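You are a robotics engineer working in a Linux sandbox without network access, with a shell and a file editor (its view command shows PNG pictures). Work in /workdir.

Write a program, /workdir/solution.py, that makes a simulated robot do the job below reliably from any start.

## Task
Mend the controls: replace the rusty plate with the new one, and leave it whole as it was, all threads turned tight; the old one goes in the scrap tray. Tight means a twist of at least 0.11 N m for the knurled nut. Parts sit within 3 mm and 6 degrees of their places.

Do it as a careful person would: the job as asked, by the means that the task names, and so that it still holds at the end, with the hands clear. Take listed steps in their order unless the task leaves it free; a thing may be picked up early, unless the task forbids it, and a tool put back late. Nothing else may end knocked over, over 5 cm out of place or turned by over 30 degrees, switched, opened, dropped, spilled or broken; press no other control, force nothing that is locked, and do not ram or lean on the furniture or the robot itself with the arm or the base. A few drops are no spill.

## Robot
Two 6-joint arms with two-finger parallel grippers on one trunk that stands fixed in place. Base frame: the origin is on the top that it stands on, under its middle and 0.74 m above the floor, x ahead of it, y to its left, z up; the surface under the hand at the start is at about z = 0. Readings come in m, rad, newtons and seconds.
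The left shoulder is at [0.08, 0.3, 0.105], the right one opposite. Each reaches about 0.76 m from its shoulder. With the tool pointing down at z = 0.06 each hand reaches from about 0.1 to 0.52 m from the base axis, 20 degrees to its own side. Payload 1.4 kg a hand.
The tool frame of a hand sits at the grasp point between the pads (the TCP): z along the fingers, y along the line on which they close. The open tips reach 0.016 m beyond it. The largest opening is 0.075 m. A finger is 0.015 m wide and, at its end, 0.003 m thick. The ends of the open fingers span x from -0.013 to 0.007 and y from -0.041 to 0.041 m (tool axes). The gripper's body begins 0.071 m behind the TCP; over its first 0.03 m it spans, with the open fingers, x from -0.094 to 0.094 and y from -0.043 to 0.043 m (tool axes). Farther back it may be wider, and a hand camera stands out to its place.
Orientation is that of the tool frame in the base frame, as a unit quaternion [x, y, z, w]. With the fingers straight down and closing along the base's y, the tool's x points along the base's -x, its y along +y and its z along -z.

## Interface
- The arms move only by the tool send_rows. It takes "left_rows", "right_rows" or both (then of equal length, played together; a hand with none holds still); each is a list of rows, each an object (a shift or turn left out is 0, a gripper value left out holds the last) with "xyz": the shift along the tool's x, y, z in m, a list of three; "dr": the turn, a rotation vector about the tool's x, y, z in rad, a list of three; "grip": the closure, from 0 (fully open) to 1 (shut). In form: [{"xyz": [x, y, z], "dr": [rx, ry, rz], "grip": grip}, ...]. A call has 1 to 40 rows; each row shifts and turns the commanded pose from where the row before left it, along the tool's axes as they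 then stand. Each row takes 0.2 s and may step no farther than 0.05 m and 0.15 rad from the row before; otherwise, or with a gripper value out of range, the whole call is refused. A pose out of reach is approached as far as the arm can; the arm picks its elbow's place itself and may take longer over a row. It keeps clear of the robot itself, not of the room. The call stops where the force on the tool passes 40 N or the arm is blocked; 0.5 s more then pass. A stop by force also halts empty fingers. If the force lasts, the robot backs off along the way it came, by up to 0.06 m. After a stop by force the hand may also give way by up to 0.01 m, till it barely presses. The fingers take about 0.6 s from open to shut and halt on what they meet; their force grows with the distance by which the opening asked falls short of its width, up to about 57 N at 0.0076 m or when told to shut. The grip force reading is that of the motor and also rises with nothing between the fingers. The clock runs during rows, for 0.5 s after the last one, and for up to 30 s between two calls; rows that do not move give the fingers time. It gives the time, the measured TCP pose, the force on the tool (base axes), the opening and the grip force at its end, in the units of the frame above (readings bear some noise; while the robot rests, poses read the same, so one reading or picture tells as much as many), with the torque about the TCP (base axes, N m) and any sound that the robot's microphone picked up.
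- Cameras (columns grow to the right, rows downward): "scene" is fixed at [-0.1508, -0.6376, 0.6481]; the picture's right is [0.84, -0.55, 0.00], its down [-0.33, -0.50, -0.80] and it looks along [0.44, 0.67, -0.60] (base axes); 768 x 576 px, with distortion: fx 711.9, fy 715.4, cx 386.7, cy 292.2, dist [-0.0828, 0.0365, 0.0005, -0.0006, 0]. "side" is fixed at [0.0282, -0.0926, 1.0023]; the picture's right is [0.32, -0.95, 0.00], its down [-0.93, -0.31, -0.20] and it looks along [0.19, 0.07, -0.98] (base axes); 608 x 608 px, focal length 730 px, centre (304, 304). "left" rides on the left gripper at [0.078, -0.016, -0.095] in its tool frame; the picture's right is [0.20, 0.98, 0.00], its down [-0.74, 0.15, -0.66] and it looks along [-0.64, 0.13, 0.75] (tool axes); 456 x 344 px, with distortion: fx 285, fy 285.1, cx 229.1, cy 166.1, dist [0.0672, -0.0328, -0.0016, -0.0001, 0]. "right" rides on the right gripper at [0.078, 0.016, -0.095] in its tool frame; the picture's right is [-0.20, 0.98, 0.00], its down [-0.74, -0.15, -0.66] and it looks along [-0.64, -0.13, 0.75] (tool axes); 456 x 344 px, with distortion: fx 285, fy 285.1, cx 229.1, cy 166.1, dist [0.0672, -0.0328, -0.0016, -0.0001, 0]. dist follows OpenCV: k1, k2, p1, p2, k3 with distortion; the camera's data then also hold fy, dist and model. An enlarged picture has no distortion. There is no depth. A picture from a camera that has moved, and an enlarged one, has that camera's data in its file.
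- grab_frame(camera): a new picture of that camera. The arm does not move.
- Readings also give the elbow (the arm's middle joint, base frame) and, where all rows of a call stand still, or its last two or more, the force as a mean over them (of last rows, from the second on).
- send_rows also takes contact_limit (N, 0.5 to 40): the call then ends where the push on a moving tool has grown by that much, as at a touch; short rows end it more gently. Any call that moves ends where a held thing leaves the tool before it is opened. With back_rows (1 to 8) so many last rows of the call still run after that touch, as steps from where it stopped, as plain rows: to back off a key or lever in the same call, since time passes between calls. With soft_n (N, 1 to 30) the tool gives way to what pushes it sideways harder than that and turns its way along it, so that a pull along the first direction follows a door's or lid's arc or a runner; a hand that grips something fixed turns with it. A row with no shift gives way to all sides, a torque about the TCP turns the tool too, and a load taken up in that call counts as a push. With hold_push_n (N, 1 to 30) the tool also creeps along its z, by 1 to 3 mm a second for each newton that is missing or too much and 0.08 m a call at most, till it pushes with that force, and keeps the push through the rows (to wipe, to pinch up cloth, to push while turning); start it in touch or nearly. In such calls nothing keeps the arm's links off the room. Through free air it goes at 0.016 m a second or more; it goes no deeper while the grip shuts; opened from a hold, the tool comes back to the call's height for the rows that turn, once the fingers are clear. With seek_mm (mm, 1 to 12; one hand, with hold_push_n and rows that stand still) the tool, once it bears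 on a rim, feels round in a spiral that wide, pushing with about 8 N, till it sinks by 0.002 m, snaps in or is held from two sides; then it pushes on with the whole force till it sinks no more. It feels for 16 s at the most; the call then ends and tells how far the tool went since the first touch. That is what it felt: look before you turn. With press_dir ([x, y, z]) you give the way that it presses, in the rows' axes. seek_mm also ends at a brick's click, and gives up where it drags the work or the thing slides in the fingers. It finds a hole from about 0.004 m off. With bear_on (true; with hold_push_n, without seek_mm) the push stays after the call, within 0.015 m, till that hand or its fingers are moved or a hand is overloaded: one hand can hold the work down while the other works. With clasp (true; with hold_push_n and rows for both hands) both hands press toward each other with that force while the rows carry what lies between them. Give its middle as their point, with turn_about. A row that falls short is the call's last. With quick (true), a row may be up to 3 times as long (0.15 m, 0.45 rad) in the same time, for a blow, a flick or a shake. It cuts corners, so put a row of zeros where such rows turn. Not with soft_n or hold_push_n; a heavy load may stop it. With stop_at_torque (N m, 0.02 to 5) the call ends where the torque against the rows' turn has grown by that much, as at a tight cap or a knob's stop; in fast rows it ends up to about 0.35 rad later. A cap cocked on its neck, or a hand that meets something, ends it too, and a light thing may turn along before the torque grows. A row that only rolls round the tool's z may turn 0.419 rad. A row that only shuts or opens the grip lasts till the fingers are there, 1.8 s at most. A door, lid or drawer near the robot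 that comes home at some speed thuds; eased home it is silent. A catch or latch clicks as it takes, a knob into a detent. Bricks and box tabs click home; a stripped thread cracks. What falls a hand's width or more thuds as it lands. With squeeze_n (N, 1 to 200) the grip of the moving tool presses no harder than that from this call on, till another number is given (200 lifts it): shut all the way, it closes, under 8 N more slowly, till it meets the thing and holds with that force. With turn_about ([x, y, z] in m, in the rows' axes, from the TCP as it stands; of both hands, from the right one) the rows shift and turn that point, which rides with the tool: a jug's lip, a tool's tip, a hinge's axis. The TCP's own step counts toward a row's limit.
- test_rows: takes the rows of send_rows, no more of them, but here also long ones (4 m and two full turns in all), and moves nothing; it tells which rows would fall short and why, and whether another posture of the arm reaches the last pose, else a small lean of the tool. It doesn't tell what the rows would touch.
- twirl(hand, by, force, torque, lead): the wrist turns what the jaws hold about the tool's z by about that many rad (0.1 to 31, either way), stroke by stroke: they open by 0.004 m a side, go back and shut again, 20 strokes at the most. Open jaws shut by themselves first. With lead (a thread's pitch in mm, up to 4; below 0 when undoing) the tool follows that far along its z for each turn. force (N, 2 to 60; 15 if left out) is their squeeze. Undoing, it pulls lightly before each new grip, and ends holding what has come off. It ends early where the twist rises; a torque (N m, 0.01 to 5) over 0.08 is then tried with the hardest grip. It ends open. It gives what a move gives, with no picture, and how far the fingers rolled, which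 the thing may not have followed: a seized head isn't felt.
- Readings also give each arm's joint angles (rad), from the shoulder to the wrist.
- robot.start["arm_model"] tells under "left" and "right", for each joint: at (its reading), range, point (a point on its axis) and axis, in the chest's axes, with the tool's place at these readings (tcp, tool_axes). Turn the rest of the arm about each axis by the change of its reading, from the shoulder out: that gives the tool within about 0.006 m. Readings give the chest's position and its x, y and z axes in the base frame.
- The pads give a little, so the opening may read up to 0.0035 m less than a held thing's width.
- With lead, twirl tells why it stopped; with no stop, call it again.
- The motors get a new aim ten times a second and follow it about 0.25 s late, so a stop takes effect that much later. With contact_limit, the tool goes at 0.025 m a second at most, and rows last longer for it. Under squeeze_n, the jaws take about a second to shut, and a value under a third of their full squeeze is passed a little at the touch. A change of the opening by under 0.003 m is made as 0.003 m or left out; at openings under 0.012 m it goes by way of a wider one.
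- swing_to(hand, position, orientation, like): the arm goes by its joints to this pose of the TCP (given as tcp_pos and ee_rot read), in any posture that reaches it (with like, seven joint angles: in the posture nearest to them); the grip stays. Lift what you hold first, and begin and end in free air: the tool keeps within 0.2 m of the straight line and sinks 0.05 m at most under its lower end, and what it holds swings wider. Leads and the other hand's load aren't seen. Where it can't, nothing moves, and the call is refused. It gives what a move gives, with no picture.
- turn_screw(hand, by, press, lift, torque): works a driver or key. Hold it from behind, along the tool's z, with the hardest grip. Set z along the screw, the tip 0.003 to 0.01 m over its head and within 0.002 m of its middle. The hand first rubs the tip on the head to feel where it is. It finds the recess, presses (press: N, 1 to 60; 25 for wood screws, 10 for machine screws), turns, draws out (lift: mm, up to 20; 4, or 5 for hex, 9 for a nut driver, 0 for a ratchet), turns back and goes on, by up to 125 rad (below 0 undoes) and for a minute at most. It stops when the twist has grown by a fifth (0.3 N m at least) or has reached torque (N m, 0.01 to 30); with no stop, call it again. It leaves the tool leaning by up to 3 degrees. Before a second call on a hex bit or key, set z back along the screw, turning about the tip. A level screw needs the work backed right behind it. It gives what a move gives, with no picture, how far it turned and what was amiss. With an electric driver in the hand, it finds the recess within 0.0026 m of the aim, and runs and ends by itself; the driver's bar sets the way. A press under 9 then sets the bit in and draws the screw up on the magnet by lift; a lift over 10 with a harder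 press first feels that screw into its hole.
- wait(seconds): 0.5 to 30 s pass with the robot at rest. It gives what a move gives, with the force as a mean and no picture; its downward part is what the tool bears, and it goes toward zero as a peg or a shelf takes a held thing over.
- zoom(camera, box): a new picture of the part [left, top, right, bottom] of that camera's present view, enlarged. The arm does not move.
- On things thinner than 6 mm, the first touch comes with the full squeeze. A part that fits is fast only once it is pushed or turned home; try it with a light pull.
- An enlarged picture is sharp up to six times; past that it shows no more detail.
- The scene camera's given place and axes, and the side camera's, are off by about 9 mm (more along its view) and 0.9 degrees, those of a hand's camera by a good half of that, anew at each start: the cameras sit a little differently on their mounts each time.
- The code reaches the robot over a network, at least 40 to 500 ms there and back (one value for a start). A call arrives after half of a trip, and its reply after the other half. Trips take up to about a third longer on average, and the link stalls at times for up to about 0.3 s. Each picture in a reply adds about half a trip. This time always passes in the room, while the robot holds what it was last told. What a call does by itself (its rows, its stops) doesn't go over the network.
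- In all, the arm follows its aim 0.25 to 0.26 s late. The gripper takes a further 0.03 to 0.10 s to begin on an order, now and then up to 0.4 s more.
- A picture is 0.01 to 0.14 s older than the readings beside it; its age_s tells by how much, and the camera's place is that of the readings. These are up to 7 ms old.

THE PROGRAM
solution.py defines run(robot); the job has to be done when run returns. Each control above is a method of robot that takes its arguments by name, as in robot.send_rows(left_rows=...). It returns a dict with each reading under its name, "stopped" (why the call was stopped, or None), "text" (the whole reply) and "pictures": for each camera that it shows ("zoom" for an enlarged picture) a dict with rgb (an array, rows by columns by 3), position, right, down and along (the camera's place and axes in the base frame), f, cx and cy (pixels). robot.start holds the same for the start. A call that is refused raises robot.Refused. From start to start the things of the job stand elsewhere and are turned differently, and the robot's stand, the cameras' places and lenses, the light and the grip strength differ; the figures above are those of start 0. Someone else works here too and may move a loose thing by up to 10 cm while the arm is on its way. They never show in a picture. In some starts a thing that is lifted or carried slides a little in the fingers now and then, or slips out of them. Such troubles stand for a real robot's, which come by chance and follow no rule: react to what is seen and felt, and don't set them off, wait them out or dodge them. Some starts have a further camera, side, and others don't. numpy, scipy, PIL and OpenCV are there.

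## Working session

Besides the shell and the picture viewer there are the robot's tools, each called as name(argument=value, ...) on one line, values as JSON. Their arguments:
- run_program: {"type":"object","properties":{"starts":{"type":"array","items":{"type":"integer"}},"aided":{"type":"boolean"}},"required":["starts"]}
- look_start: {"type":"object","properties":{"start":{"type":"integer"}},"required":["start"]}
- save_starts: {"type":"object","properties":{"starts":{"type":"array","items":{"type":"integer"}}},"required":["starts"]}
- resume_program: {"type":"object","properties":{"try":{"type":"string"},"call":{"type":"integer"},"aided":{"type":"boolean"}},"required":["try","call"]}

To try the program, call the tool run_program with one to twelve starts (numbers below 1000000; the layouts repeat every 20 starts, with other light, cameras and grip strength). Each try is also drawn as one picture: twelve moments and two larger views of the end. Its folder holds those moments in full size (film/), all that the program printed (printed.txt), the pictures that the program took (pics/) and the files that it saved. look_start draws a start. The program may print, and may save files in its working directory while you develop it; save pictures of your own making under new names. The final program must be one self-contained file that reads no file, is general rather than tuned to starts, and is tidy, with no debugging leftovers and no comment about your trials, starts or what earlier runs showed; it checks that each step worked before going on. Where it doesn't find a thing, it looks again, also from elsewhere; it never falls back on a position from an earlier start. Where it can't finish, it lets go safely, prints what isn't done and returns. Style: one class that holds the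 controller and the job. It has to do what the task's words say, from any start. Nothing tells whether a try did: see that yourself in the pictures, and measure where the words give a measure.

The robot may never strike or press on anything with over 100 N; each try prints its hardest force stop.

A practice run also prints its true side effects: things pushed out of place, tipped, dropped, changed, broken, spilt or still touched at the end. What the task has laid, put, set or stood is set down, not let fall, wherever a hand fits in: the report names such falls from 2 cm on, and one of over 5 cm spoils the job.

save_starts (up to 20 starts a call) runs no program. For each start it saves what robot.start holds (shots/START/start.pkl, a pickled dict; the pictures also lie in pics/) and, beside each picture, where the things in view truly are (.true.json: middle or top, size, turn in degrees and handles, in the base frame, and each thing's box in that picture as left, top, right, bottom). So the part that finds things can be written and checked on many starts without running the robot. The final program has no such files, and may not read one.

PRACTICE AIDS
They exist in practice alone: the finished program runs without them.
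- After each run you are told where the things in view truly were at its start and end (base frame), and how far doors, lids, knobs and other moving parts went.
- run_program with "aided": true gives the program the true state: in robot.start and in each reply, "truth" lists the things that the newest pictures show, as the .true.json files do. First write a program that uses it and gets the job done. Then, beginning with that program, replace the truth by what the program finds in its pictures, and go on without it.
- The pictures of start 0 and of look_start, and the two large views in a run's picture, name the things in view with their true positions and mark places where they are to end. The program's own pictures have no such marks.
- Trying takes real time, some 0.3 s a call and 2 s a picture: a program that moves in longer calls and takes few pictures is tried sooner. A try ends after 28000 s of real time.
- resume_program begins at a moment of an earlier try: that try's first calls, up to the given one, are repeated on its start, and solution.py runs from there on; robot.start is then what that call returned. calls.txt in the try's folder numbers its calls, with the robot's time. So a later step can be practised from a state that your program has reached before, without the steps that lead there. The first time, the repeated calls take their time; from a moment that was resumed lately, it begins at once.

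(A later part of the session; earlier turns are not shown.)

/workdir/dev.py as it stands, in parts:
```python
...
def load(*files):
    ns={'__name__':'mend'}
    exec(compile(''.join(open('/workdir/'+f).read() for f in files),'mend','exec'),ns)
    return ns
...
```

```bash
cd /workdir && cat devwrap_plates.py key.py ov.py; for s in 4 18; do echo "=== $s"; python3 key.py 039 $s 0 100000 'INJECTED|FOUND.*plate|dragged|STEP|took|levelled|TROUBLE|CYCLE|FAIL' | cut -c1-230 | tail -40; done
```

```text
import sys; sys.path.insert(0,'/workdir')
import dev, numpy as np, traceback
ns=dev.load('geo.py','core.py','job.py')
globals().update({k:v for k,v in ns.items() if not k.startswith('__') and k!='run'})
def run(robot):
    dev.logto();m=dev.make(ns)(robot);m.moved()
    def refit(plate):
        self=m;self.use('right');self.armed=False
        if not self.held:
            self.locate(plate)
            if plate.fitted: return True
            if not self.pick(plate): return False
            self.measure_grip()
        if not self.thread(SHAFT_TOP, BUSH_TOP): return False
        self.move(self.over_post(PLATE_SEAT - 3 * MM), step=0.003)
        self.move(self.over_post(PLATE_SEAT + MM))
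        plate.fitted = True
        self.withdraw(plate)
        plate.fitted = self.is_home(plate)
        return plate.fitted
    done=0
    try:
        m.prepare()
        for parts in (m.knobs,m.nuts):
            for p in parts[::SIDE[m.hand]]: m.persist(m.take_off,p)
        type(m).hazard={'rusty plate':0.085}
        for i in range(6):
            m.laid,m.seen_in_tray=False,0
            m.persist(m.scrap,m.rusty);done+=1
            if i<5: m.persist(refit,m.rusty)
        dev.say('DONE',done,m.state['time_s'])
    except Exception as e:
        traceback.print_exc(file=sys.stdout);dev.say('FAILED',done,m.robot.n,repr(e));m.checkpoint('failed');m.look();m.moved()
    m.rest()
import re,sys
run,st=sys.argv[1:3];lo,hi=(int(x) for x in (sys.argv[3:5] or (0,99999)));pat=sys.argv[5] if len(sys.argv)>5 else 'INJECTED|AGAIN|FOUND|STOPPED|dragged|FAILED|Stopped|says|STEP'
n=0
for l in open(f'runs/{run}_start{st}/log.txt'):
    m=re.match(r'\s*\[(\d+)\]',l);n=int(m[1]) if m else n
    if lo<=n<=hi and re.search(pat,l) and 'heard: pop' not in l and not re.search(r'says: stops so far[^|]*$',l):
        l=re.sub(r' sigma \[.*?\]','',l.strip());l=re.sub(r' Tz \S+','',l);l=re.sub(r'\s+',' ',l)
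        if 'STEP' in l: l=l.split(' tcp')[0]
        if pat!='.' and ('AGAIN' in l or 'INJ' in l): l=l.split(' lean')[0]
        print(l[:170])
import sys,glob,cv2,numpy as np
ims=[]
for a in sys.argv[1:]:
    d,ns=a.split(':')
    for n in ns.split(','):
        for f in sorted(glob.glob(f'runs/{d.replace("_","_start")}/ov/{int(n):04d}_*.jpg'))[-1:]:
            im=cv2.resize(cv2.imread(f),(456,344),interpolation=cv2.INTER_AREA);cv2.putText(im,f'{d}:{n}',(5,20),0,.6,(0,255,255),2);ims.append(im)
c=min(4,len(ims));ims+=[ims[0]*0]*(-len(ims)%c)
cv2.imwrite('t.png',np.vstack([np.hstack(ims[i:i+c]) for i in range(0,len(ims),c)]))
=== 4
[149] STEP take_off nut1 R t 214
[199] STEP take_off nut0 R t 326
[246] STEP scrap rust1 L t 442
[267] took R t 469 tcp [ 0.3 -0.7 52.5] lean [ 0.3 -0. ] yaw 90.2 F [0.0, 1.2, 0.0] w 33.4 34.2
[270] INJECTED rusty plate R t 474 tcp [ 5.6 -98.2 97.3]
[272] TROUBLE slipped R t 478 tcp [ 5. -99.1 97. ] lean [ 0.5 -0.1] yaw 86.8 F [0.5, 1.7, -0.2] w 15.0 0.2
[280] FOUND after 4 calls rusty plate [ 54. -53. 8.] tilt 32 yaw -1 | true ([53.0, -52.0, 10.0], 31, -90.0)
[290] dragged [46.19 19.13 0. ] R t 509 tcp [ 95.1 -43.1 15.9] lean [-16.9 22.6] yaw 111.9 F [-9.9, -6.0, 3.7] w 0.0 34.9
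[292] dragged [46.19 19.13 0. ] R t 513 tcp [ 93.1 -43.4 16.5] lean [-12.9 25. ] yaw 112.4 F [-4.4, -2.2, 1.9] w 0.0 34.6
[301] FOUND after 4 calls rusty plate [ 55. -52. 10.] tilt 32 yaw -0 | true ([53.0, -51.0, 10.0], 32, -90.0)
[310] dragged [46.19 19.13 0. ] R t 546 tcp [ 87.1 -46.7 15.5] lean [-19.3 22.1] yaw 111.2 F [-6.7, -4.5, 4.1] w 0.0 32.4
[312] dragged [46.19 19.13 0. ] R t 550 tcp [ 86.1 -47.5 16.1] lean [-16.9 23.7] yaw 111.6 F [-6.6, -3.0, 5.0] w 0.0 33.8
[321] FOUND after 4 calls rusty plate [ 56. -51. 8.] tilt 31 yaw -0 | true ([54.0, -50.0, 9.0], 30, -90.0)
[333] dragged [32.34 13.39 0. ] R t 587 tcp [ 80.6 -54.9 15.5] lean [-19.7 20.8] yaw 110.4 F [-6.4, -5.3, 6.4] w 0.0 27.9
[335] dragged [32.34 13.39 0. ] R t 591 tcp [ 78.3 -54.5 15.8] lean [-16.4 22.6] yaw 110.8 F [-5.5, -4.9, 7.6] w 0.0 27.8
[344] FOUND after 4 calls rusty plate [ 57. -51. 8.] tilt 30 yaw -0 | true ([55.0, -50.0, 9.0], 29, -90.0)
[356] dragged [32.34 13.39 0. ] R t 627 tcp [ 98. -42.3 16.6] lean [-12.7 24.6] yaw 112.0 F [-4.1, -3.7, 1.5] w 0.0 33.1
[358] dragged [32.34 13.39 0. ] R t 630 tcp [ 95. -43.2 17.3] lean [-7.7 27.6] yaw 112.7 F [5.4, 2.1, 2.3] w 0.0 33.5
[367] FOUND after 4 calls rusty plate [ 56. -51. 6.] tilt 30 yaw -1 | true ([55.0, -50.0, 9.0], 29, -90.0)
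[376] dragged [35. 0. 0.] R t 664 tcp [ 78.1 -56.5 16. ] lean [-8.4 28.3] yaw 90.9 F [-8.7, -1.0, 6.5] w 0.0 17.2
[378] dragged [35. 0. 0.] R t 668 tcp [ 76.5 -56.7 16.3] lean [-5.4 28.9] yaw 91.0 F [-7.8, -0.9, 5.5] w 0.0 16.9
[387] FOUND after 4 calls rusty plate [ 82. -51. -0.] tilt 2 yaw 7 | true ([80.0, -50.0, 1.0], 0, -83.0)
[399] dragged [13.86 5.74 0. ] R t 700 tcp [110. -46.5 16.6] lean [-9.4 26.4] yaw 109.7 F [-0.3, -1.3, 1.8] w 0.0 26.6
[401] dragged [13.86 5.74 0. ] R t 703 tcp [ 99.5 -51.3 16.9] lean [-7.8 27.4] yaw 109.9 F [2.4, -0.2, 2.1] w 0.0 26.8
[410] FOUND after 4 calls rusty plate [ 72. -51. -0.] tilt 7 yaw 7 | true ([72.0, -48.0, 1.0], 0, -84.0)
[422] dragged [13.86 5.74 0. ] R t 740 tcp [ 98.3 -43.5 17.8] lean [-19.7 20.1] yaw 133.3 F [-6.8, -4.3, 1.2] w 0.0 40.9
[424] dragged [13.86 5.74 0. ] R t 743 tcp [ 93.8 -44.9 18.4] lean [-16.9 21.8] yaw 133.5 F [2.8, 0.5, 0.7] w 0.0 40.2
[433] FOUND after 4 calls rusty plate [ 83. -45. 0.] tilt 4 yaw 6 | true ([83.0, -43.0, 1.0], 0, -84.0)
[440] dragged [15. 0. 0.] R t 777 tcp [ 99.7 -49.4 15.5] lean [-15.1 25.6] yaw 110.2 F [-7.6, -1.7, 4.8] w 0.0 33.1
[442] dragged [15. 0. 0.] R t 780 tcp [ 96.8 -48.7 16.2] lean [-11. 26.6] yaw 110.2 F [-4.4, -1.8, 3.7] w 0.0 33.6
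[451] FOUND after 4 calls rusty plate [ 93. -44. 0.] tilt 2 yaw 8 | true ([92.0, -42.0, 1.0], 0, -82.0)
[459] dragged [ 5.74 13.86 0. ] R t 809 tcp [105.4 -26.6 17.8] lean [-24.1 10.7] yaw 150.0 F [-5.6, -4.8, 3.0] w 0.0 35.5
[461] dragged [ 5.74 13.86 0. ] R t 812 tcp [104.8 -30.3 18. ] lean [-21.7 13.3] yaw 150.1 F [2.8, 2.7, 5.6] w 0.0 35.6
[470] FOUND after 4 calls rusty plate [ 97. -28. -1.] tilt 4 yaw 9 | true ([97.0, -25.0, 1.0], 0, -81.0)
[478] dragged [ 0. 15. 0.] R t 847 tcp [100.7 -17.2 15.8] lean [-25.2 8.7] yaw 152.2 F [-2.0, -7.2, 3.5] w 0.0 26.4
[480] dragged [ 0. 15. 0.] R t 850 tcp [100.1 -19. 16. ] lean [-23.4 10.5] yaw 152.3 F [-2.9, -2.5, 2.2] w 0.0 27.1
[489] FOUND after 4 calls rusty plate [ 98. -20. 0.] tilt 4 yaw 9 | true ([97.0, -18.0, 1.0], 0, -81.0)
[498] dragged [ 0. 15. 0.] R t 887 tcp [101.8 3.5 17.9] lean [-24.4 9.8] yaw 153.8 F [-2.8, -3.4, 3.4] w 0.0 44.8
[500] dragged [ 0. 15. 0.] R t 890 tcp [103.3 -3.6 18. ] lean [-22.6 12.9] yaw 152.8 F [1.3, 2.9, 3.1] w 0.0 43.8
FAILED 0 501 Unfinished('the step failed again and again')
=== 18
[544] levelled R t 767 tcp [ 0.7 -23.2 59.6] lean [0.4 0.5] yaw 90.2 F [0.0, 1.9, 4.6] w 18.2 0.1
[555] took R t 776 tcp [-1.2 0.1 51.5] lean [-0.1 -0. ] yaw 90.2 F [-0.4, -1.2, 1.2] w 33.5 30.7
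[575] FOUND after 4 calls rusty plate [ 23. -302. 7.] tilt 1 yaw -7 | true ([30.0, -296.0, 5.0], 0, -97.0)
[575] STEP refit rust1 R t 800
[579] FOUND after 4 calls rusty plate [ 24. -302. 7.] tilt 1 yaw -7 | true ([30.0, -296.0, 5.0], 0, -97.0)
[588] took R t 818 tcp [ 21.2 -300.4 21. ] lean [ 0.1 -1.7] yaw 83.0 F [-3.8, -1.8, 7.0] w 33.0 30.5
[606] STEP scrap rust1 R t 834
[620] took R t 852 tcp [-0.9 -0.2 53.1] lean [-0.2 -0.2] yaw 90.1 F [-2.0, -1.8, -0.1] w 33.5 29.6
[623] INJECTED rusty plate R t 857 tcp [ 10.8 -117.3 94.3]
[625] TROUBLE slipped R t 860 tcp [ 10.6 -117.9 94.4] lean [-0.2 -0.6] yaw 87.2 F [-0.5, 0.8, -0.7] w 15.0 0.0
[633] FOUND after 4 calls rusty plate [ 32. -82. 25.] tilt 37 yaw 151 | true ([34.0, -80.0, 25.0], 37, -119.0)
[640] dragged [50. 0. 0.] R t 889 tcp [ 95.6 -89.9 16.6] lean [ 5.9 29.6] yaw 80.9 F [1.5, 1.7, 1.7] w 0.0 40.4
[642] dragged [50. 0. 0.] R t 892 tcp [ 85.9 -89.8 17.1] lean [ 7.9 29. ] yaw 80.8 F [3.6, 0.9, 2.2] w 0.0 39.9
[653] FOUND after 4 calls rusty plate [ 75. -94. -1.] tilt 3 yaw 2 | true ([78.0, -90.0, 1.0], 0, -88.0)
[660] dragged [13.86 5.74 0. ] R t 922 tcp [ 99.1 -89.3 17.1] lean [-15.5 24. ] yaw 119.8 F [-3.8, -1.3, 2.6] w 0.0 0.0
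[662] dragged [13.86 5.74 0. ] R t 924 tcp [ 96.4 -89.6 18. ] lean [-12.3 25.8] yaw 120.0 F [4.2, 2.8, 2.8] w 0.0 0.0
[671] FOUND after 4 calls rusty plate [ 91. -85. -0.] tilt 5 yaw 2 | true ([95.0, -80.0, 1.0], 0, -88.0)
[679] dragged [ 0. 15. 0.] R t 957 tcp [ 98.1 -62.8 15.8] lean [-21.9 16.7] yaw 141.0 F [-2.7, -3.1, 2.6] w 0.0 0.1
[681] dragged [ 0. 15. 0.] R t 960 tcp [ 98.4 -68.6 15.9] lean [-21.1 18.3] yaw 142.3 F [1.4, 4.2, 2.3] w 0.0 0.0
[690] FOUND after 4 calls rusty plate [ 93. -68. 0.] tilt 3 yaw 2 | true ([96.0, -63.0, 1.0], 0, -87.0)
[701] dragged [ 0. 15. 0.] R t 995 tcp [100.6 -47.3 17.6] lean [-21.9 15.9] yaw 143.7 F [-7.7, -5.1, 0.1] w 0.0 0.0
[703] dragged [ 0. 15. 0.] R t 997 tcp [100.3 -55.4 17.7] lean [-21.4 17.1] yaw 144.4 F [3.4, 3.3, 3.0] w 0.0 0.0
[714] FOUND after 4 calls rusty plate [ 94. -64. 0.] tilt 6 yaw 2 | true ([95.0, -59.0, 1.0], 0, -88.0)
[722] dragged [-5.74 13.86 0. ] R t 1033 tcp [ 87.8 -55.7 17. ] lean [25.4 8. ] yaw 30.2 F [-3.4, -10.0, 8.8] w 0.0 36.8
[724] dragged [-5.74 13.86 0. ] R t 1037 tcp [ 91.1 -52.6 17.2] lean [24. 17.9] yaw 33.7 F [1.4, 2.8, 2.3] w 0.0 37.1
[735] FOUND after 4 calls rusty plate [ 87. -58. 1.] tilt 5 yaw 2 | true ([89.0, -53.0, 1.0], 0, -87.0)
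[745] dragged [ 5.74 13.86 0. ] R t 1072 tcp [103.5 -41.6 17.3] lean [-23.4 14.8] yaw 144.5 F [-5.6, -4.0, 1.4] w 0.0 0.1
[747] dragged [ 5.74 13.86 0. ] R t 1075 tcp [102.7 -45.3 18. ] lean [-21.2 17.1] yaw 145.8 F [3.9, 2.2, 4.1] w 0.0 0.0
[756] FOUND after 4 calls rusty plate [ 89. -49. 1.] tilt 3 yaw 2 | true ([91.0, -45.0, 1.0], 0, -87.0)
[763] FOUND after 4 calls rusty plate [ 90. -49. 1.] tilt 5 yaw 2 | true ([91.0, -45.0, 1.0], 0, -87.0)
[774] dragged [ 0. 15. 0.] R t 1125 tcp [ 98.1 -29.5 17.6] lean [-22.7 15. ] yaw 146.3 F [-1.2, -2.5, 1.4] w 0.0 0.1
[776] dragged [ 0. 15. 0.] R t 1127 tcp [ 98.6 -34.1 18.3] lean [-21.7 16.7] yaw 146.8 F [5.0, 4.9, 2.7] w 0.0 0.1
[785] FOUND after 4 calls rusty plate [ 89. -45. 0.] tilt 6 yaw 2 | true ([91.0, -41.0, 1.0], 0, -87.0)
[793] dragged [ 5.74 13.86 0. ] R t 1161 tcp [104.4 -29. 16.9] lean [-24.1 14.2] yaw 145.9 F [-5.2, -3.7, 1.6] w 0.0 39.8
[795] dragged [ 5.74 13.86 0. ] R t 1163 tcp [104. -32.8 17.8] lean [-21.8 16.4] yaw 146.9 F [5.0, 4.3, 4.9] w 0.0 40.4
[804] FOUND after 4 calls rusty plate [ 94. -32. 1.] tilt 3 yaw 2 | true ([96.0, -28.0, 1.0], 0, -87.0)
[811] FOUND after 4 calls rusty plate [ 95. -32. 0.] tilt 5 yaw 3 | true ([96.0, -28.0, 1.0], 0, -87.0)
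[821] dragged [ 0. 15. 0.] R t 1208 tcp [104.1 -12.9 17.7] lean [-22.9 14.6] yaw 147.1 F [-3.9, -3.5, 0.3] w 0.0 40.2
[823] dragged [ 0. 15. 0.] R t 1210 tcp [104.4 -18.5 17.8] lean [-21.9 16.4] yaw 148.1 F [3.5, 2.8, 3.0] w 0.0 40.4
FAILED 3 824 Unfinished('the step failed again and again')
```

```bash
cd /workdir && cat dev.py && ls runs/039_start4 runs/039_start18 | head -60
```

```text
"""development harness: logging, overlays, checkpoints"""
import time;T0=time.time()
import pickle, os, sys, traceback, numpy as np, cv2
np.set_printoptions(linewidth=220,suppress=True,precision=2)
OUT=sys.stdout
RNG=np.random.default_rng()
def logto():
    global OUT
    OUT=sys.stdout;sys.stdout=open('log.txt','w',buffering=1)
def say(*a):
    print(*a);print(*a,file=OUT,flush=True)
def load(*files):
    ns={'__name__':'mend'}
    exec(compile(''.join(open('/workdir/'+f).read() for f in files),'mend','exec'),ns)
    return ns
class Proxy:
    def __init__(s,robot,n=0): s._r=robot;s.start=robot.start;s.Refused=robot.Refused;s.n=n;s.truth=robot.start.get('truth');s.pic=None;s.known={};s.J=next((t for t in s.truth or[] if t['name']=='control jig'),dict(centre=[0,0,0],yaw=-90))
    def __getattr__(s,name):
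        f=getattr(s._r,name)
        def g(**k):
            s.n+=1;r=f(**k)
            if 'truth' in r: s.truth=r['truth']
            if r.get('pictures'): s.pic=list(r['pictures'].values())[0]
            if r.get('stopped'): print('   [%d] STOPPED %s: %s'%(s.n,name,r['stopped']))
            extra=[l for l in r['text'].split('\n') if not l.startswith(('stops so far','left_','right_','chest','time_s','left joints','right joints','taken','every row is')) and 'it has an f' not in l]
            if extra: print('   [%d] %s says:'%(s.n,name),' | '.join(extra))
            return r
        return g
def make(ns,verbose=True):
    M=ns['Mender'];project=ns['project']
    class Dev(M):
        k=0;failed=False
        def note(s,tag,view=None,found=None,outlines=None):
            if view is None:
                if tag.startswith('FAILED'): s.failed=True;say('FAILED',s.robot.n)
                if tag.startswith(('STEP','TROUBLE','FAILED','AGAIN')): s.checkpoint('_'.join(tag.split()[1:])+'_%d'%s.robot.n)
                s.show(tag)
                if tag.startswith(('STEP','TROUBLE')): s.moved()
                return
            im=view.rgb.copy();im[view.hidden>0]=im[view.hidden>0]*0.8+np.array([0,0,40])
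            if found is not None:
                for ch,P,n in outlines(found.frame,5,True):
                    for u in project(view,P): im[int(round(u[1])),int(round(u[0]))]=(0,255,0)
                W=view.camera@found.frame
                if s.jig is not None: W=ns['inverse'](s.jig)@W
                if verbose and (tag!='jig' or found.share<0.88 or np.abs(W[:3,3]).max()>0.003): print('   [%d] fit %s share %.2f n %d sigma'%(s.robot.n,tag,found.share,found.count),np.sqrt(np.diag(np.linalg.inv(found.information+1e3*np.eye(6))))[:3]*1e3,'at',W[:3,3]*1e3)
            os.makedirs('ov',exist_ok=True);cv2.imwrite('ov/%04d_%s.jpg'%(s.robot.n,tag.split()[0]),im[...,::-1],[1,90])
        hazard={};armed=True
        def send(s,rows,**o):
            p=s.held and s.armed and s.hazard.get(s.held.kind,0)
            if p and all('xyz' in r for r in rows) and s.foot_height()>0.004:
                hit=np.nonzero(RNG.random(len(rows))<p)[0]
                if len(hit):
                    k=hit[0];s.armed=False
                    s.call('send_rows',**{s.hand+'_rows':rows[:k]+[dict(rows[k],grip=1-(s.width()+0.009)/0.075)]+rows[k+1:k+2]},**o)
                    s.call('wait',seconds=0.5);s.aim[s.hand]=s.reading()
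                    s.show('INJECTED '+s.held.kind)
                    return M.send(s,[{'grip':1.0}])
            return M.send(s,rows,**o)
        def persist(s,step,part):
            s.armed=True;M.persist(s,step,part)
        def search(s,part):
            n=s.robot.n;M.search(s,part);s.report('FOUND after %d calls'%(s.robot.n-n),part)
        def report(s,tag,part):
            F=ns['inverse'](s.jig)@part.frame;c=ns['apply'](F,part.middle)*1e3
            for t in s.robot.truth or[]:
                if t['name']=='control jig': s.robot.J=t
            J=s.robot.J;T=[(ns['apply'](ns['inverse'](ns['upright']((*J['centre'][:2],0),np.radians(J['yaw']+90))),t['centre'])*1e3,t.get('tilt'),t.get('yaw')) for t in s.robot.truth or[] if part.kind in t['name'] and 'centre' in t]
            t=min(T,key=lambda t:np.linalg.norm(t[0]-c)) if T else None
            print('[%d]'%s.robot.n,tag,part.kind,c.round(),'tilt %.0f yaw %.0f'%(np.degrees(ns['tilt'](F)),np.degrees(ns['heading'](F))),'| true',t and (t[0].round().tolist(),t[1],t[2]))
        def look(s,*a,**k):
            v=M.look(s,*a,**k);os.makedirs('lk',exist_ok=True)
            p=dict(s.robot.pic);p['rgb']=cv2.imencode('.png',p['rgb'])[1]
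            pickle.dump(dict(pic=p,st=s.snap(),truth=s.robot.truth,chest=s.robot.start['chest position']),open('lk/%04d.pkl'%s.robot.n,'wb'));return v
        def snap(s):
            d={k:v for k,v in s.__dict__.items() if k not in('robot','lens')};d['state']={k:v for k,v in s.state.items() if k not in('pictures','truth')};return d
        def checkpoint(s,name):
            d=s.snap();d['lens']={h:type(v)(focal=v.focal,centre=v.centre,size=v.size) for h,v in s.lens.items()}
            pickle.dump((s.robot.n,d),open('ck_%s.pkl'%name,'wb'));pass
        def show(s,tag=''):
            hand=s.hand;T=s.tool()
            if s.jig is not None: T=ns['inverse'](s.jig)@T
            z=T[:3,2]
            print('[%d]'%s.robot.n,tag,hand[0].upper(),'t %.0f'%s.state['time_s'],'tcp',np.round(T[:3,3]*1e3,1),'lean',np.degrees(z[:2]).round(1),'yaw %.1f'%np.degrees(ns['heading'](T)),'F',s.state[hand+'_contact_force'],'Tz',s.state[hand+'_wrist_torque'][2],'w %.1f'%(s.width()*1e3),s.state[hand+'_grip_force'])
        def moved(s):
            """print what the truth shows to have changed place"""
            out=[]
            for t in s.robot.truth or[]:
                if 'centre' not in t: continue
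                old=s.robot.known.setdefault(t['name'],[])
                if not any(np.abs(np.array(t['centre'])-o).max()<0.0025 for o in old):
                    old.append(np.array(t['centre']));out.append((t['name'],t['centre'],t.get('yaw'),t.get('tilt')))
            if out: print('   NEWLY',out)
        def truth(s,*names):
            print('   truth',[(t['name'][:7],t['centre'],t.get('yaw'),t.get('tilt')) for t in s.robot.truth or[] if 'centre' in t and any(n in t['name'] for n in names)])
    def new(robot,ck=None):
        if ck is None: return Dev(Proxy(robot))
        n,d=pickle.load(open('/workdir/runs/'+ck,'rb'));m=Dev.__new__(Dev);m.__dict__.update(d);m.robot=Proxy(robot,n)
        print('resumed',m.state['time_s'],robot.start.get('time_s'));return m
    return new
def full(ns,robot,hazard={}):
    logto();D=make(ns);m=D(robot);type(m).hazard=hazard;m.moved()
    try: m.mend();say('ENDED' if m.failed else 'DONE','t',m.state['time_s'],'real %.0f'%(time.time()-T0),'cpu %.0f'%time.process_time())
    except Exception as e:
        traceback.print_exc(file=sys.stdout);say('FAILED',m.robot.n,repr(e));m.checkpoint('failed');m.show('FAILED');m.robot.wait(seconds=1);m.robot.grab_frame(camera='scene');m.moved();m.look();m.moved()
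runs/039_start18:
calls.txt
ck_failed.pkl
ck_refit_rust1_360.pkl
ck_refit_rust1_467.pkl
ck_refit_rust1_575.pkl
ck_scrap_0_311.pkl
ck_scrap_0_415.pkl
ck_scrap_0_529.pkl
ck_scrap_0_625.pkl
ck_scrap_10_805.pkl
ck_scrap_11_824.pkl
ck_scrap_1_352.pkl
ck_scrap_1_459.pkl
ck_scrap_1_567.pkl
ck_scrap_1_643.pkl
ck_scrap_2_663.pkl
ck_scrap_3_682.pkl
ck_scrap_4_704.pkl
ck_scrap_5_725.pkl
ck_scrap_6_748.pkl
ck_scrap_7_757.pkl
ck_scrap_8_777.pkl
ck_scrap_9_796.pkl
ck_scrap_rust1_286.pkl
ck_scrap_rust1_395.pkl
ck_scrap_rust1_506.pkl
ck_scrap_rust1_606.pkl
ck_slipped_311.pkl
ck_slipped_415.pkl
ck_slipped_529.pkl
ck_slipped_625.pkl
ck_take_off_knob0_13.pkl
ck_take_off_knob1_45.pkl
ck_take_off_knob2_66.pkl
ck_take_off_nut0_216.pkl
ck_take_off_nut1_145.pkl
ck_take_off_nut2_95.pkl
film
film.png
lk
log.txt
ov
pics
printed.txt
solution.py

runs/039_start4:
calls.txt
ck_failed.pkl
ck_scrap_0_272.pkl
ck_scrap_10_481.pkl
ck_scrap_11_501.pkl
ck_scrap_1_293.pkl
ck_scrap_2_313.pkl
ck_scrap_3_336.pkl
ck_scrap_4_359.pkl
ck_scrap_5_379.pkl
ck_scrap_6_402.pkl
ck_scrap_7_425.pkl
```

```bash
cd /workdir && for s in 5 9 14 16; do echo "=== $s"; python3 key.py 039 $s 0 100000 'INJECTED|FOUND.*plate|dragged|STEP|took|levelled|TROUBLE|CYCLE|FAIL' | cut -c1-150 | tail -22; done
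```

```text
=== 5
[627] dragged [32.34 13.39 0. ] R t 1134 tcp [98.7 23.1 19.6] lean [-9.7 17.9] yaw 116.1 F [-3.8, -4.3, 0.0] w 0.0 43.2
[629] dragged [32.34 13.39 0. ] R t 1137 tcp [92.4 20.7 20. ] lean [-7.3 19.6] yaw 116.5 F [8.4, 5.7, 2.4] w 0.0 43.3
[646] FOUND after 16 calls rusty plate [81. 15. -3.] tilt 3 yaw -1 | true ([76.0, 15.0, 1.0], 0, -91.0)
[654] dragged [15. 0. 0.] R t 1186 tcp [105.2 16.8 17.5] lean [-1.6 20.7] yaw 92.8 F [-4.8, -2.8, 1.9] w 0.0 17.6
[656] dragged [15. 0. 0.] R t 1189 tcp [101.3 19.1 17.9] lean [ 0.8 21.6] yaw 92.5 F [3.1, 2.3, 2.9] w 0.0 17.5
[663] FOUND after 6 calls rusty plate [96. 16. 4.] tilt 2 yaw -3 | true ([93.0, 17.0, 1.0], 0, -91.0)
[676] took R t 1216 tcp [100.3 14.8 15.9] lean [-0.3 3.5] yaw 87.9 F [1.4, 4.2, 9.1] w 33.0 31.0
[698] STEP scrap rust1 R t 1246
[714] took R t 1269 tcp [ 0.9 0. 55.7] lean [0.3 0.6] yaw 89.9 F [-0.4, -1.0, -0.1] w 33.3 32.9
[717] INJECTED rusty plate R t 1278 tcp [ 94. -161. 100.9]
[719] TROUBLE slipped R t 1281 tcp [ 94.3 -160.7 101.4] lean [ 0.2 -0.5] yaw -38.7 F [1.4, 0.2, 0.4] w 15.0 0.1
[729] FOUND after 4 calls rusty plate [ 83. -142. 29.] tilt 1 yaw 64 | true ([82.0, -142.0, 29.0], 0, 155.0)
[740] took R t 1312 tcp [ 81.6 -142.3 40. ] lean [13.9 -6.6] yaw -25.5 F [1.5, 0.8, 0.1] w 33.0 31.2
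[764] FOUND after 4 calls rusty plate [ 114. -200. 5.] tilt 1 yaw 22 | true ([113.0, -198.0, 5.0], 0, 112.0)
[764] STEP refit rust1 R t 1349
[768] FOUND after 4 calls rusty plate [ 114. -200. 5.] tilt 1 yaw 22 | true ([113.0, -198.0, 5.0], 0, 112.0)
[779] took R t 1372 tcp [ 111.9 -200. 21.3] lean [ 9.1 -20. ] yaw 112.1 F [-2.9, -1.2, 6.4] w 33.0 31.7
[862] STEP scrap rust1 R t 1524
[879] took R t 1548 tcp [ 0.8 0. 51.7] lean [0.1 0. ] yaw 90.2 F [-4.3, -8.7, 0.5] w 33.3 32.6
[882] INJECTED rusty plate R t 1553 tcp [ 4.5 -7.5 96.6]
[884] TROUBLE slipped R t 1557 tcp [ 4.3 -8. 97.7] lean [ 0.1 -0.2] yaw 83.5 F [0.4, -0.1, 0.7] w 15.0 0.1
FAILED 3 944 Unfinished('a rusty plate was not found')
=== 9
[395] dragged [23.1 9.57 0. ] R t 750 tcp [ 79.8 -293. 19.9] lean [-15.8 23. ] yaw 114.3 F [-7.3, -1.7, 8.4] w 0.0 34.6
[397] dragged [23.1 9.57 0. ] R t 753 tcp [ 77.1 -296.5 19.8] lean [-10.5 24. ] yaw 113.9 F [2.1, 2.4, 8.4] w 0.0 34.1
[406] FOUND after 8 calls rusty plate [ 77. -294. 5.] tilt 5 yaw 14 | true ([75.0, -294.0, 5.0], 0, -76.0)
[417] took R t 791 tcp [ 79.5 -294.7 18.2] lean [ 2.8 -0.2] yaw 103.2 F [-2.6, -0.3, 7.2] w 36.3 32.7
[424] FOUND after 6 calls rusty plate [ 81. -296. 9.] tilt 12 yaw 14 | true ([81.0, -294.0, 5.0], 0, -77.0)
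[434] FOUND after 6 calls rusty plate [ 80. -295. 8.] tilt 9 yaw 14 | true ([81.0, -294.0, 5.0], 0, -77.0)
[447] took R t 839 tcp [ 84.5 -299. 18.9] lean [ 1.7 -1.8] yaw 102.3 F [-4.0, 0.1, 6.0] w 36.3 32.3
[454] FOUND after 6 calls rusty plate [ 85. -298. 8.] tilt 11 yaw 13 | true ([86.0, -297.0, 5.0], 0, -77.0)
[464] FOUND after 6 calls rusty plate [ 85. -298. 8.] tilt 10 yaw 13 | true ([86.0, -297.0, 5.0], 0, -77.0)
[477] took R t 888 tcp [ 87.4 -297.8 18.5] lean [ 1.2 -2.3] yaw 103.4 F [-3.7, 0.2, 9.1] w 36.3 34.8
[488] FOUND after 10 calls rusty plate [ 86. -298. 6.] tilt 16 yaw 14 | true ([85.0, -298.0, 5.0], 0, -76.0)
[502] FOUND after 10 calls rusty plate [ 87. -297. 5.] tilt 2 yaw 14 | true ([85.0, -298.0, 5.0], 0, -76.0)
[511] took R t 961 tcp [ 88.6 -298.7 19.6] lean [-1. -1.4] yaw 103.5 F [-3.5, 1.4, 9.8] w 36.3 36.0
[522] FOUND after 10 calls rusty plate [ 91. -298. 5.] tilt 1 yaw 14 | true ([90.0, -298.0, 5.0], 0, -76.0)
[536] FOUND after 10 calls rusty plate [ 91. -298. 7.] tilt 2 yaw 14 | true ([90.0, -298.0, 5.0], 0, -76.0)
[545] took R t 1029 tcp [ 75.7 -252.4 41.6] lean [ 0.5 -1.3] yaw 103.9 F [-3.6, 0.4, 14.8] w 0.0 45.8
[556] FOUND after 10 calls rusty plate [ 106. -297. 6.] tilt 12 yaw 14 | true ([103.0, -298.0, 5.0], 0, -77.0)
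[564] dragged [-35. 0. 0.] R t 1072 tcp [ 64.2 -301.2 20.2] lean [ 2.1 28.2] yaw 96.3 F [4.0, -0.7, 4.4] w 0.0 18.3
[566] dragged [-35. 0. 0.] R t 1076 tcp [ 68.2 -299.7 19.7] lean [-2.4 28.3] yaw 95.2 F [-3.6, -0.1, 7.9] w 0.0 18.3
[573] FOUND after 6 calls rusty plate [ 69. -296. 5.] tilt 5 yaw 13 | true ([67.0, -296.0, 5.0], 0, -77.0)
[583] took R t 1104 tcp [ 73. -297. 18.8] lean [ 2.2 -0.4] yaw 102.2 F [-1.1, 0.4, 7.7] w 36.3 34.6
FAILED 1 584 Unfinished('the step failed again and again')
=== 14
[531] FOUND after 4 calls rusty plate [-88. -50. 1.] tilt 6 yaw 177 | true ([-86.0, -49.0, 1.0], 180, -93.0)
[539] dragged [ 5.74 13.86 0. ] R t 903 tcp [-80.6 -28.7 18.7] lean [ 25.1 -14.1] yaw -22.8 F [-3.3, -8.0, 7.0] w 0.6 0.1
[541] dragged [ 5.74 13.86 0. ] R t 906 tcp [-83.3 -30.7 19.4] lean [26.6 -9.2] yaw -23.6 F [0.2, 1.6, 7.0] w 0.6 0.1
[552] FOUND after 4 calls rusty plate [-76. -34. 1.] tilt 5 yaw 177 | true ([-75.0, -33.0, 1.0], 180, -93.0)
[559] dragged [-10.61 10.61 0. ] R t 940 tcp [-82.3 -31.2 18.8] lean [26.6 13.1] yaw 40.4 F [5.2, -5.3, 8.8] w 0.0 41.9
[561] dragged [-10.61 10.61 0. ] R t 943 tcp [-81.2 -32.9 18.3] lean [23.9 15.8] yaw 41.4 F [0.8, -7.3, 8.6] w 0.0 41.0
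[572] FOUND after 4 calls rusty plate [-80. -31. 2.] tilt 5 yaw 177 | true ([-80.0, -31.0, 1.0], 180, -93.0)
[580] dragged [ 0. 15. 0.] R t 976 tcp [-83.6 -7.7 20.1] lean [29. -2.1] yaw -1.4 F [0.6, -2.7, 1.9] w 0.0 28.8
[582] dragged [ 0. 15. 0.] R t 978 tcp [-82.9 -10. 20.2] lean [29.6 1.7] yaw -1.5 F [0.6, 3.9, 2.1] w 0.0 28.8
[591] FOUND after 4 calls rusty plate [-75. -16. 1.] tilt 5 yaw 177 | true None
[599] dragged [-13.86 5.74 0. ] R t 1010 tcp [-98.9 -4.3 18.9] lean [16.3 24.1] yaw 64.2 F [3.5, -2.5, 5.9] w 0.0 41.8
[601] dragged [-13.86 5.74 0. ] R t 1013 tcp [-92.5 -8. 18.9] lean [ 9.4 27.1] yaw 67.1 F [-2.7, 1.8, 5.0] w 0.0 41.9
[612] FOUND after 4 calls rusty plate [-92. -8. 1.] tilt 3 yaw 174 | true None
[620] dragged [ 5.74 13.86 0. ] R t 1046 tcp [-84.7 14.8 19. ] lean [ 25.9 -11.3] yaw -19.6 F [-2.0, -4.8, 4.4] w 0.0 41.5
[622] dragged [ 5.74 13.86 0. ] R t 1049 tcp [-88.2 12.4 19.5] lean [26.9 -7. ] yaw -20.2 F [1.0, 2.9, 3.8] w 0.0 41.0
[631] FOUND after 4 calls rusty plate [-79. 9. 1.] tilt 5 yaw 174 | true None
[641] dragged [-10.61 10.61 0. ] R t 1081 tcp [-86.8 10.9 18.3] lean [24.9 14.1] yaw 44.1 F [3.1, -8.6, 6.5] w 0.0 41.2
[643] dragged [-10.61 10.61 0. ] R t 1085 tcp [-85.6 9.2 18.3] lean [22.5 16.8] yaw 45.0 F [1.8, -7.5, 7.7] w 0.0 41.1
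[654] FOUND after 4 calls rusty plate [-84. 12. 1.] tilt 5 yaw 173 | true ([-83.0, 12.0, 1.0], 180, -97.0)
[666] dragged [-5.74 13.86 0. ] R t 1122 tcp [-95.5 33.3 18.5] lean [26.5 11.4] yaw 23.5 F [0.7, -1.0, 1.9] w 0.0 40.7
[668] dragged [-5.74 13.86 0. ] R t 1125 tcp [-92.6 30.7 18.9] lean [25.4 14.3] yaw 24.0 F [-0.5, 7.5, 1.4] w 0.0 41.3
FAILED 1 669 Unfinished('the step failed again and again')
=== 16
[518] STEP refit rust1 R t 761
[522] FOUND after 4 calls rusty plate [ -19. -276. 8.] tilt 0 yaw 172 | true ([-19.0, -273.0, 5.0], 180, -98.0)
[531] took R t 782 tcp [ -21.3 -275.7 22. ] lean [ 0.6 -1.3] yaw 81.3 F [-0.2, 2.2, 8.9] w 33.2 32.9
[557] STEP scrap rust1 R t 811
[572] took R t 829 tcp [ 0.2 0.3 52.5] lean [-0. -0.1] yaw 90.2 F [0.0, -0.3, -0.5] w 33.5 30.4
[574] INJECTED rusty plate R t 832 tcp [ 1.2 0.5 86.6]
[576] TROUBLE slipped R t 834 tcp [ 0.9 1.2 89.2] lean [0. 0.1] yaw 90.2 F [-1.0, 0.3, 0.0] w 14.9 0.0
[608] FOUND after 28 calls rusty plate [-0. 0. 46.] tilt 0 yaw 0 | true ([-1.0, 1.0, 43.0], 180, -90.0)
[617] levelled R t 906 tcp [ -0.6 -22.7 60.2] lean [0.6 0.6] yaw 90.1 F [4.2, 5.8, 4.6] w 18.9 0.2
[635] took R t 921 tcp [ 0.7 1.2 54.1] lean [0.2 0.3] yaw 90.2 F [-0.3, -1.4, 0.4] w 33.5 33.2
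[654] FOUND after 4 calls rusty plate [ -9. -282. 9.] tilt 2 yaw 172 | true ([-9.0, -279.0, 5.0], 180, -98.0)
[654] STEP refit rust1 R t 944
[658] FOUND after 4 calls rusty plate [ -9. -282. 8.] tilt 1 yaw 172 | true ([-9.0, -279.0, 5.0], 180, -98.0)
[667] took R t 962 tcp [ -13.4 -283. 22.3] lean [ 0.9 -1.5] yaw 81.7 F [-2.2, 0.0, 10.4] w 33.2 29.9
[688] STEP scrap rust1 R t 981
[704] took R t 999 tcp [ 0.5 0.3 54. ] lean [0.2 0.2] yaw 90.0 F [1.1, 1.5, -0.1] w 33.5 30.3
[707] INJECTED rusty plate R t 1004 tcp [ 0.1 -69.3 96.8]
[709] TROUBLE slipped R t 1006 tcp [ 0.2 -69.4 96.1] lean [0.1 0. ] yaw 88.1 F [0.9, 0.6, -0.8] w 14.9 0.0
[719] FOUND after 6 calls rusty plate [ 2. -13. 73.] tilt 28 yaw 0 | true ([-1.0, -8.0, 64.0], 180, -90.0)
[729] dragged [50. 0. 0.] R t 1041 tcp [ 59. -16.3 18.9] lean [-9. 28.] yaw 100.5 F [-0.6, 0.3, 0.1] w 0.0 0.1
[731] dragged [50. 0. 0.] R t 1043 tcp [ 56.9 -14.9 18.5] lean [-3.2 28.1] yaw 100.6 F [2.6, 0.4, 4.2] w 0.0 0.1
FAILED 4 796 Unfinished('a rusty plate was not found')
```

```bash
cd /workdir && python3 key.py 039 5 880 945 . | cut -c1-200 | head -40; python3 key.py 039 16 705 800 . | cut -c1-200 | head -50; ls runs/039_start5/lk | tail -32 | tr '\n' ' '; ls runs/039_start16/lk | tail -40| tr '\n' ' '
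```

```text
[880] lifted R t 1551 tcp [ 1.5 1.5 84.8] lean [0.1 0.1] yaw 90.2 F [-1.4, -3.5, -2.6] w 33.3 32.3
[882] INJECTED rusty plate R t 1553 tcp [ 4.5 -7.5 96.6] lean [ 0. -0.2] yaw 83.9 F [0.5, 2.4, 0.6] w 42.3 0.1
[884] TROUBLE slipped R t 1557 tcp [ 4.3 -8. 97.7] lean [ 0.1 -0.2] yaw 83.5 F [0.4, -0.1, 0.7] w 15.0 0.1
NEWLY [('rusty plate', [0.285, 0.033, 0.049], 90.0, 28)]
[884] AGAIN scrap 0 R t 1557 tcp [ 4.3 -8. 97.7] lean [ 0.1 -0.2] yaw 83.5 F [0.4, -0.1, 0.7] w 15.0 0.1
[888] fit tray share 0.55 n 115 at [ 112.89 -203.36 -0.68]
[890] fit tray share 0.80 n 142 at [ 114.26 -203.55 -0.32]
[890] FOUND after 6 calls tray [ 114. -204. 14.] tilt 0 yaw 22 | true ([116.0, -201.0, 14.0], 0, -68.0)
[928] fit rusty plate share 0.95 n 108 at [ 54.05 218.15 20.1 ]
[928] fit rusty plate share 0.94 n 107 at [ 54.01 217.95 20.29]
[928] fit rusty plate share 0.95 n 108 at [ 54.07 218.35 19.92]
[928] fit rusty plate share 0.94 n 108 at [ 53.75 216.89 21.22]
[928] fit rusty plate share 0.95 n 107 at [ 54.32 219.24 19.12]
[928] fit rusty plate share 0.94 n 107 at [ 54.27 218.97 19.38]
[928] fit rusty plate share 0.95 n 107 at [ 54.33 219.35 19.03]
[930] fit rusty plate share 1.00 n 127 at [ 53.89 218.54 22.8 ]
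[930] fit rusty plate share 1.00 n 127 at [ 53.55 218.28 23.27]
[930] fit rusty plate share 1.00 n 127 at [ 55.15 219.5 21.08]
[930] fit rusty plate share 1.00 n 127 at [ 54.63 219.09 21.79]
Traceback (most recent call last):
File "solution.py", line 29, in run
m.persist(m.scrap,m.rusty);done+=1
~~~~~~~~~^^^^^^^^^^^^^^^^^
File "/workdir/dev.py", line 61, in persist
s.armed=True;M.persist(s,step,part)
~~~~~~~~~^^^^^^^^^^^^^
File "mend", line 1670, in persist
File "mend", line 1584, in scrap
File "mend", line 1554, in locate
File "/workdir/dev.py", line 63, in search
n=s.robot.n;M.search(s,part);s.report('FOUND after %d calls'%(s.robot.n-n),part)
~~~~~~~~^^^^^^^^
File "mend", line 1014, in search
mend.Unfinished: a rusty plate was not found
FAILED 3 944 Unfinished('a rusty plate was not found')
[705] lifted R t 1001 tcp [ 0.2 0.5 84.9] lean [0.1 0.1] yaw 90.2 F [-1.0, -1.1, -2.3] w 33.5 30.4
[707] INJECTED rusty plate R t 1004 tcp [ 0.1 -69.3 96.8] lean [-0.1 -0.3] yaw 88.0 F [1.0, 2.1, -0.3] w 42.5 0.1
[709] TROUBLE slipped R t 1006 tcp [ 0.2 -69.4 96.1] lean [0.1 0. ] yaw 88.1 F [0.9, 0.6, -0.8] w 14.9 0.0
NEWLY [('rusty plate', [0.281, 0.022, 0.064], -90.0, 180)]
[709] AGAIN scrap 0 R t 1006 tcp [ 0.2 -69.4 96.1] lean [0.1 0. ] yaw 88.1 F [0.9, 0.6, -0.8] w 14.9 0.0
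[713] fit tray share 0.82 n 184 at [ -1.85 -282.19 -0.19]
[713] FOUND after 4 calls tray [ -2. -282. 14.] tilt 0 yaw -9 | true ([-1.0, -279.0, 14.0], 0, -98.0)
[717] fit rusty plate share 0.91 n 131 at [ 1.13 -12.22 70.19]
[719] fit rusty plate share 0.76 n 112 at [ 1.79 -13.47 72.65]
[719] fit rusty plate share 0.56 n 114 at [ 4.65 -9.72 64.13]
[719] FOUND after 6 calls rusty plate [ 2. -13. 73.] tilt 28 yaw 0 | true ([-1.0, -8.0, 64.0], 180, -90.0)
[721] fit rusty plate share 0.48 n 72 at [ 0.84 -16.26 73.16]
[727] pressed R t 1034 tcp [ 6.5 -14.4 82.2] lean [-27.7 24.9] yaw 100.9 F [5.7, 1.8, 1.3] w 0.0 14.6
[729] STOPPED send_rows: stopped in row 6 (right hand): the force on the tool passed its limit at 40 N (the readings are from after the stop); the commanded pose is now t
[729] send_rows says: stopped in row 6 (right hand): the force on the tool passed its limit at 40 N (the readings are from after the stop); the commanded pose is now the 
[729] dragged [50. 0. 0.] R t 1041 tcp [ 59. -16.3 18.9] lean [-9. 28.] yaw 100.5 F [-0.6, 0.3, 0.1] w 0.0 0.1
[731] dragged [50. 0. 0.] R t 1043 tcp [ 56.9 -14.9 18.5] lean [-3.2 28.1] yaw 100.6 F [2.6, 0.4, 4.2] w 0.0 0.1
[732] AGAIN scrap 1 R t 1044 tcp [ 49.5 -18.8 35.3] lean [-4. 26.5] yaw 100.6 F [-0.8, -1.2, -2.7] w 0.0 0.0
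[736] fit tray share 0.80 n 184 at [ -1.7 -283.56 -0.15]
[736] FOUND after 4 calls tray [ -2. -284. 14.] tilt 0 yaw 171 | true ([-1.0, -279.0, 14.0], 0, -98.0)
[752] fit rusty plate share 0.92 n 104 at [ 42.11 255.04 20.5 ]
[752] fit rusty plate share 0.91 n 103 at [ 41.94 254.17 21.08]
[752] fit rusty plate share 0.92 n 104 at [ 42.26 255.87 19.97]
[752] fit rusty plate share 0.92 n 104 at [ 43.05 260.59 16.95]
[752] fit rusty plate share 0.93 n 105 at [ 42.82 259.21 17.84]
[752] fit rusty plate share 0.86 n 96 at [ 43.99 266.66 13.18]
Traceback (most recent call last):
File "solution.py", line 29, in run
m.persist(m.scrap,m.rusty);done+=1
~~~~~~~~~^^^^^^^^^^^^^^^^^
File "/workdir/dev.py", line 61, in persist
s.armed=True;M.persist(s,step,part)
~~~~~~~~~^^^^^^^^^^^^^
File "mend", line 1670, in persist
File "mend", line 1584, in scrap
File "mend", line 1554, in locate
File "/workdir/dev.py", line 63, in search
n=s.robot.n;M.search(s,part);s.report('FOUND after %d calls'%(s.robot.n-n),part)
~~~~~~~~^^^^^^^^
File "mend", line 1014, in search
mend.Unfinished: a rusty plate was not found
FAILED 4 796 Unfinished('a rusty plate was not found')
NEWLY [('rusty plate', [0.292, 0.03, 0.051], -90.0, 117)]
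0872.pkl 0875.pkl 0888.pkl 0890.pkl 0892.pkl 0894.pkl 0896.pkl 0898.pkl 0900.pkl 0902.pkl 0904.pkl 0906.pkl 0908.pkl 0910.pkl 0912.pkl 0914.pkl 0916.pkl 0918.pkl 0920.pkl 0922.pkl 0924.pkl 0926.pkl 0928.pkl 0930.pkl 0932.pkl 0934.pkl 0936.pkl 0938.pkl 0940.pkl 0942.pkl 0944.pkl 0945.pkl 0692.pkl 0696.pkl 0699.pkl 0713.pkl 0715.pkl 0717.pkl 0719.pkl 0721.pkl 0736.pkl 0738.pkl 0740.pkl 0742.pkl 0744.pkl 0746.pkl 0748.pkl 0750.pkl 0752.pkl 0754.pkl 0756.pkl 0758.pkl 0760.pkl 0762.pkl 0764.pkl 0766.pkl 0768.pkl 0770.pkl 0772.pkl 0774.pkl 0776.pkl 0778.pkl 0780.pkl 0782.pkl 0784.pkl 0786.pkl 0788.pkl 0790.pkl 0792.pkl 0794.pkl 0796.pkl 0797.pkl 
```

```bash
cd /workdir && cat > lkv.py <<'E'
import sys,pickle,cv2,numpy as np
ims=[]
for a in sys.argv[1:]:
    d,ns=a.split(':')
    for n in ns.split(','):
        D=pickle.load(open(f'runs/{d.replace("_","_start")}/lk/{int(n):04d}.pkl','rb'))
        im=cv2.resize(cv2.imdecode(D['pic']['rgb'],1)[...,::-1].copy(),(456,344),interpolation=cv2.INTER_AREA);cv2.putText(im,f'{d}:{n}',(5,20),0,.6,(0,255,255),2);ims.append(im)
c=min(4,len(ims));ims+=[ims[0]*0]*(-len(ims)%c)
cv2.imwrite('t.png',np.vstack([np.hstack(ims[i:i+c]) for i in range(0,len(ims),c)]))
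E
python3 lkv.py 039_5:892,894,896,898 039_16:715,717,719,721,738,740,742,744
```

```text
(no output)
```

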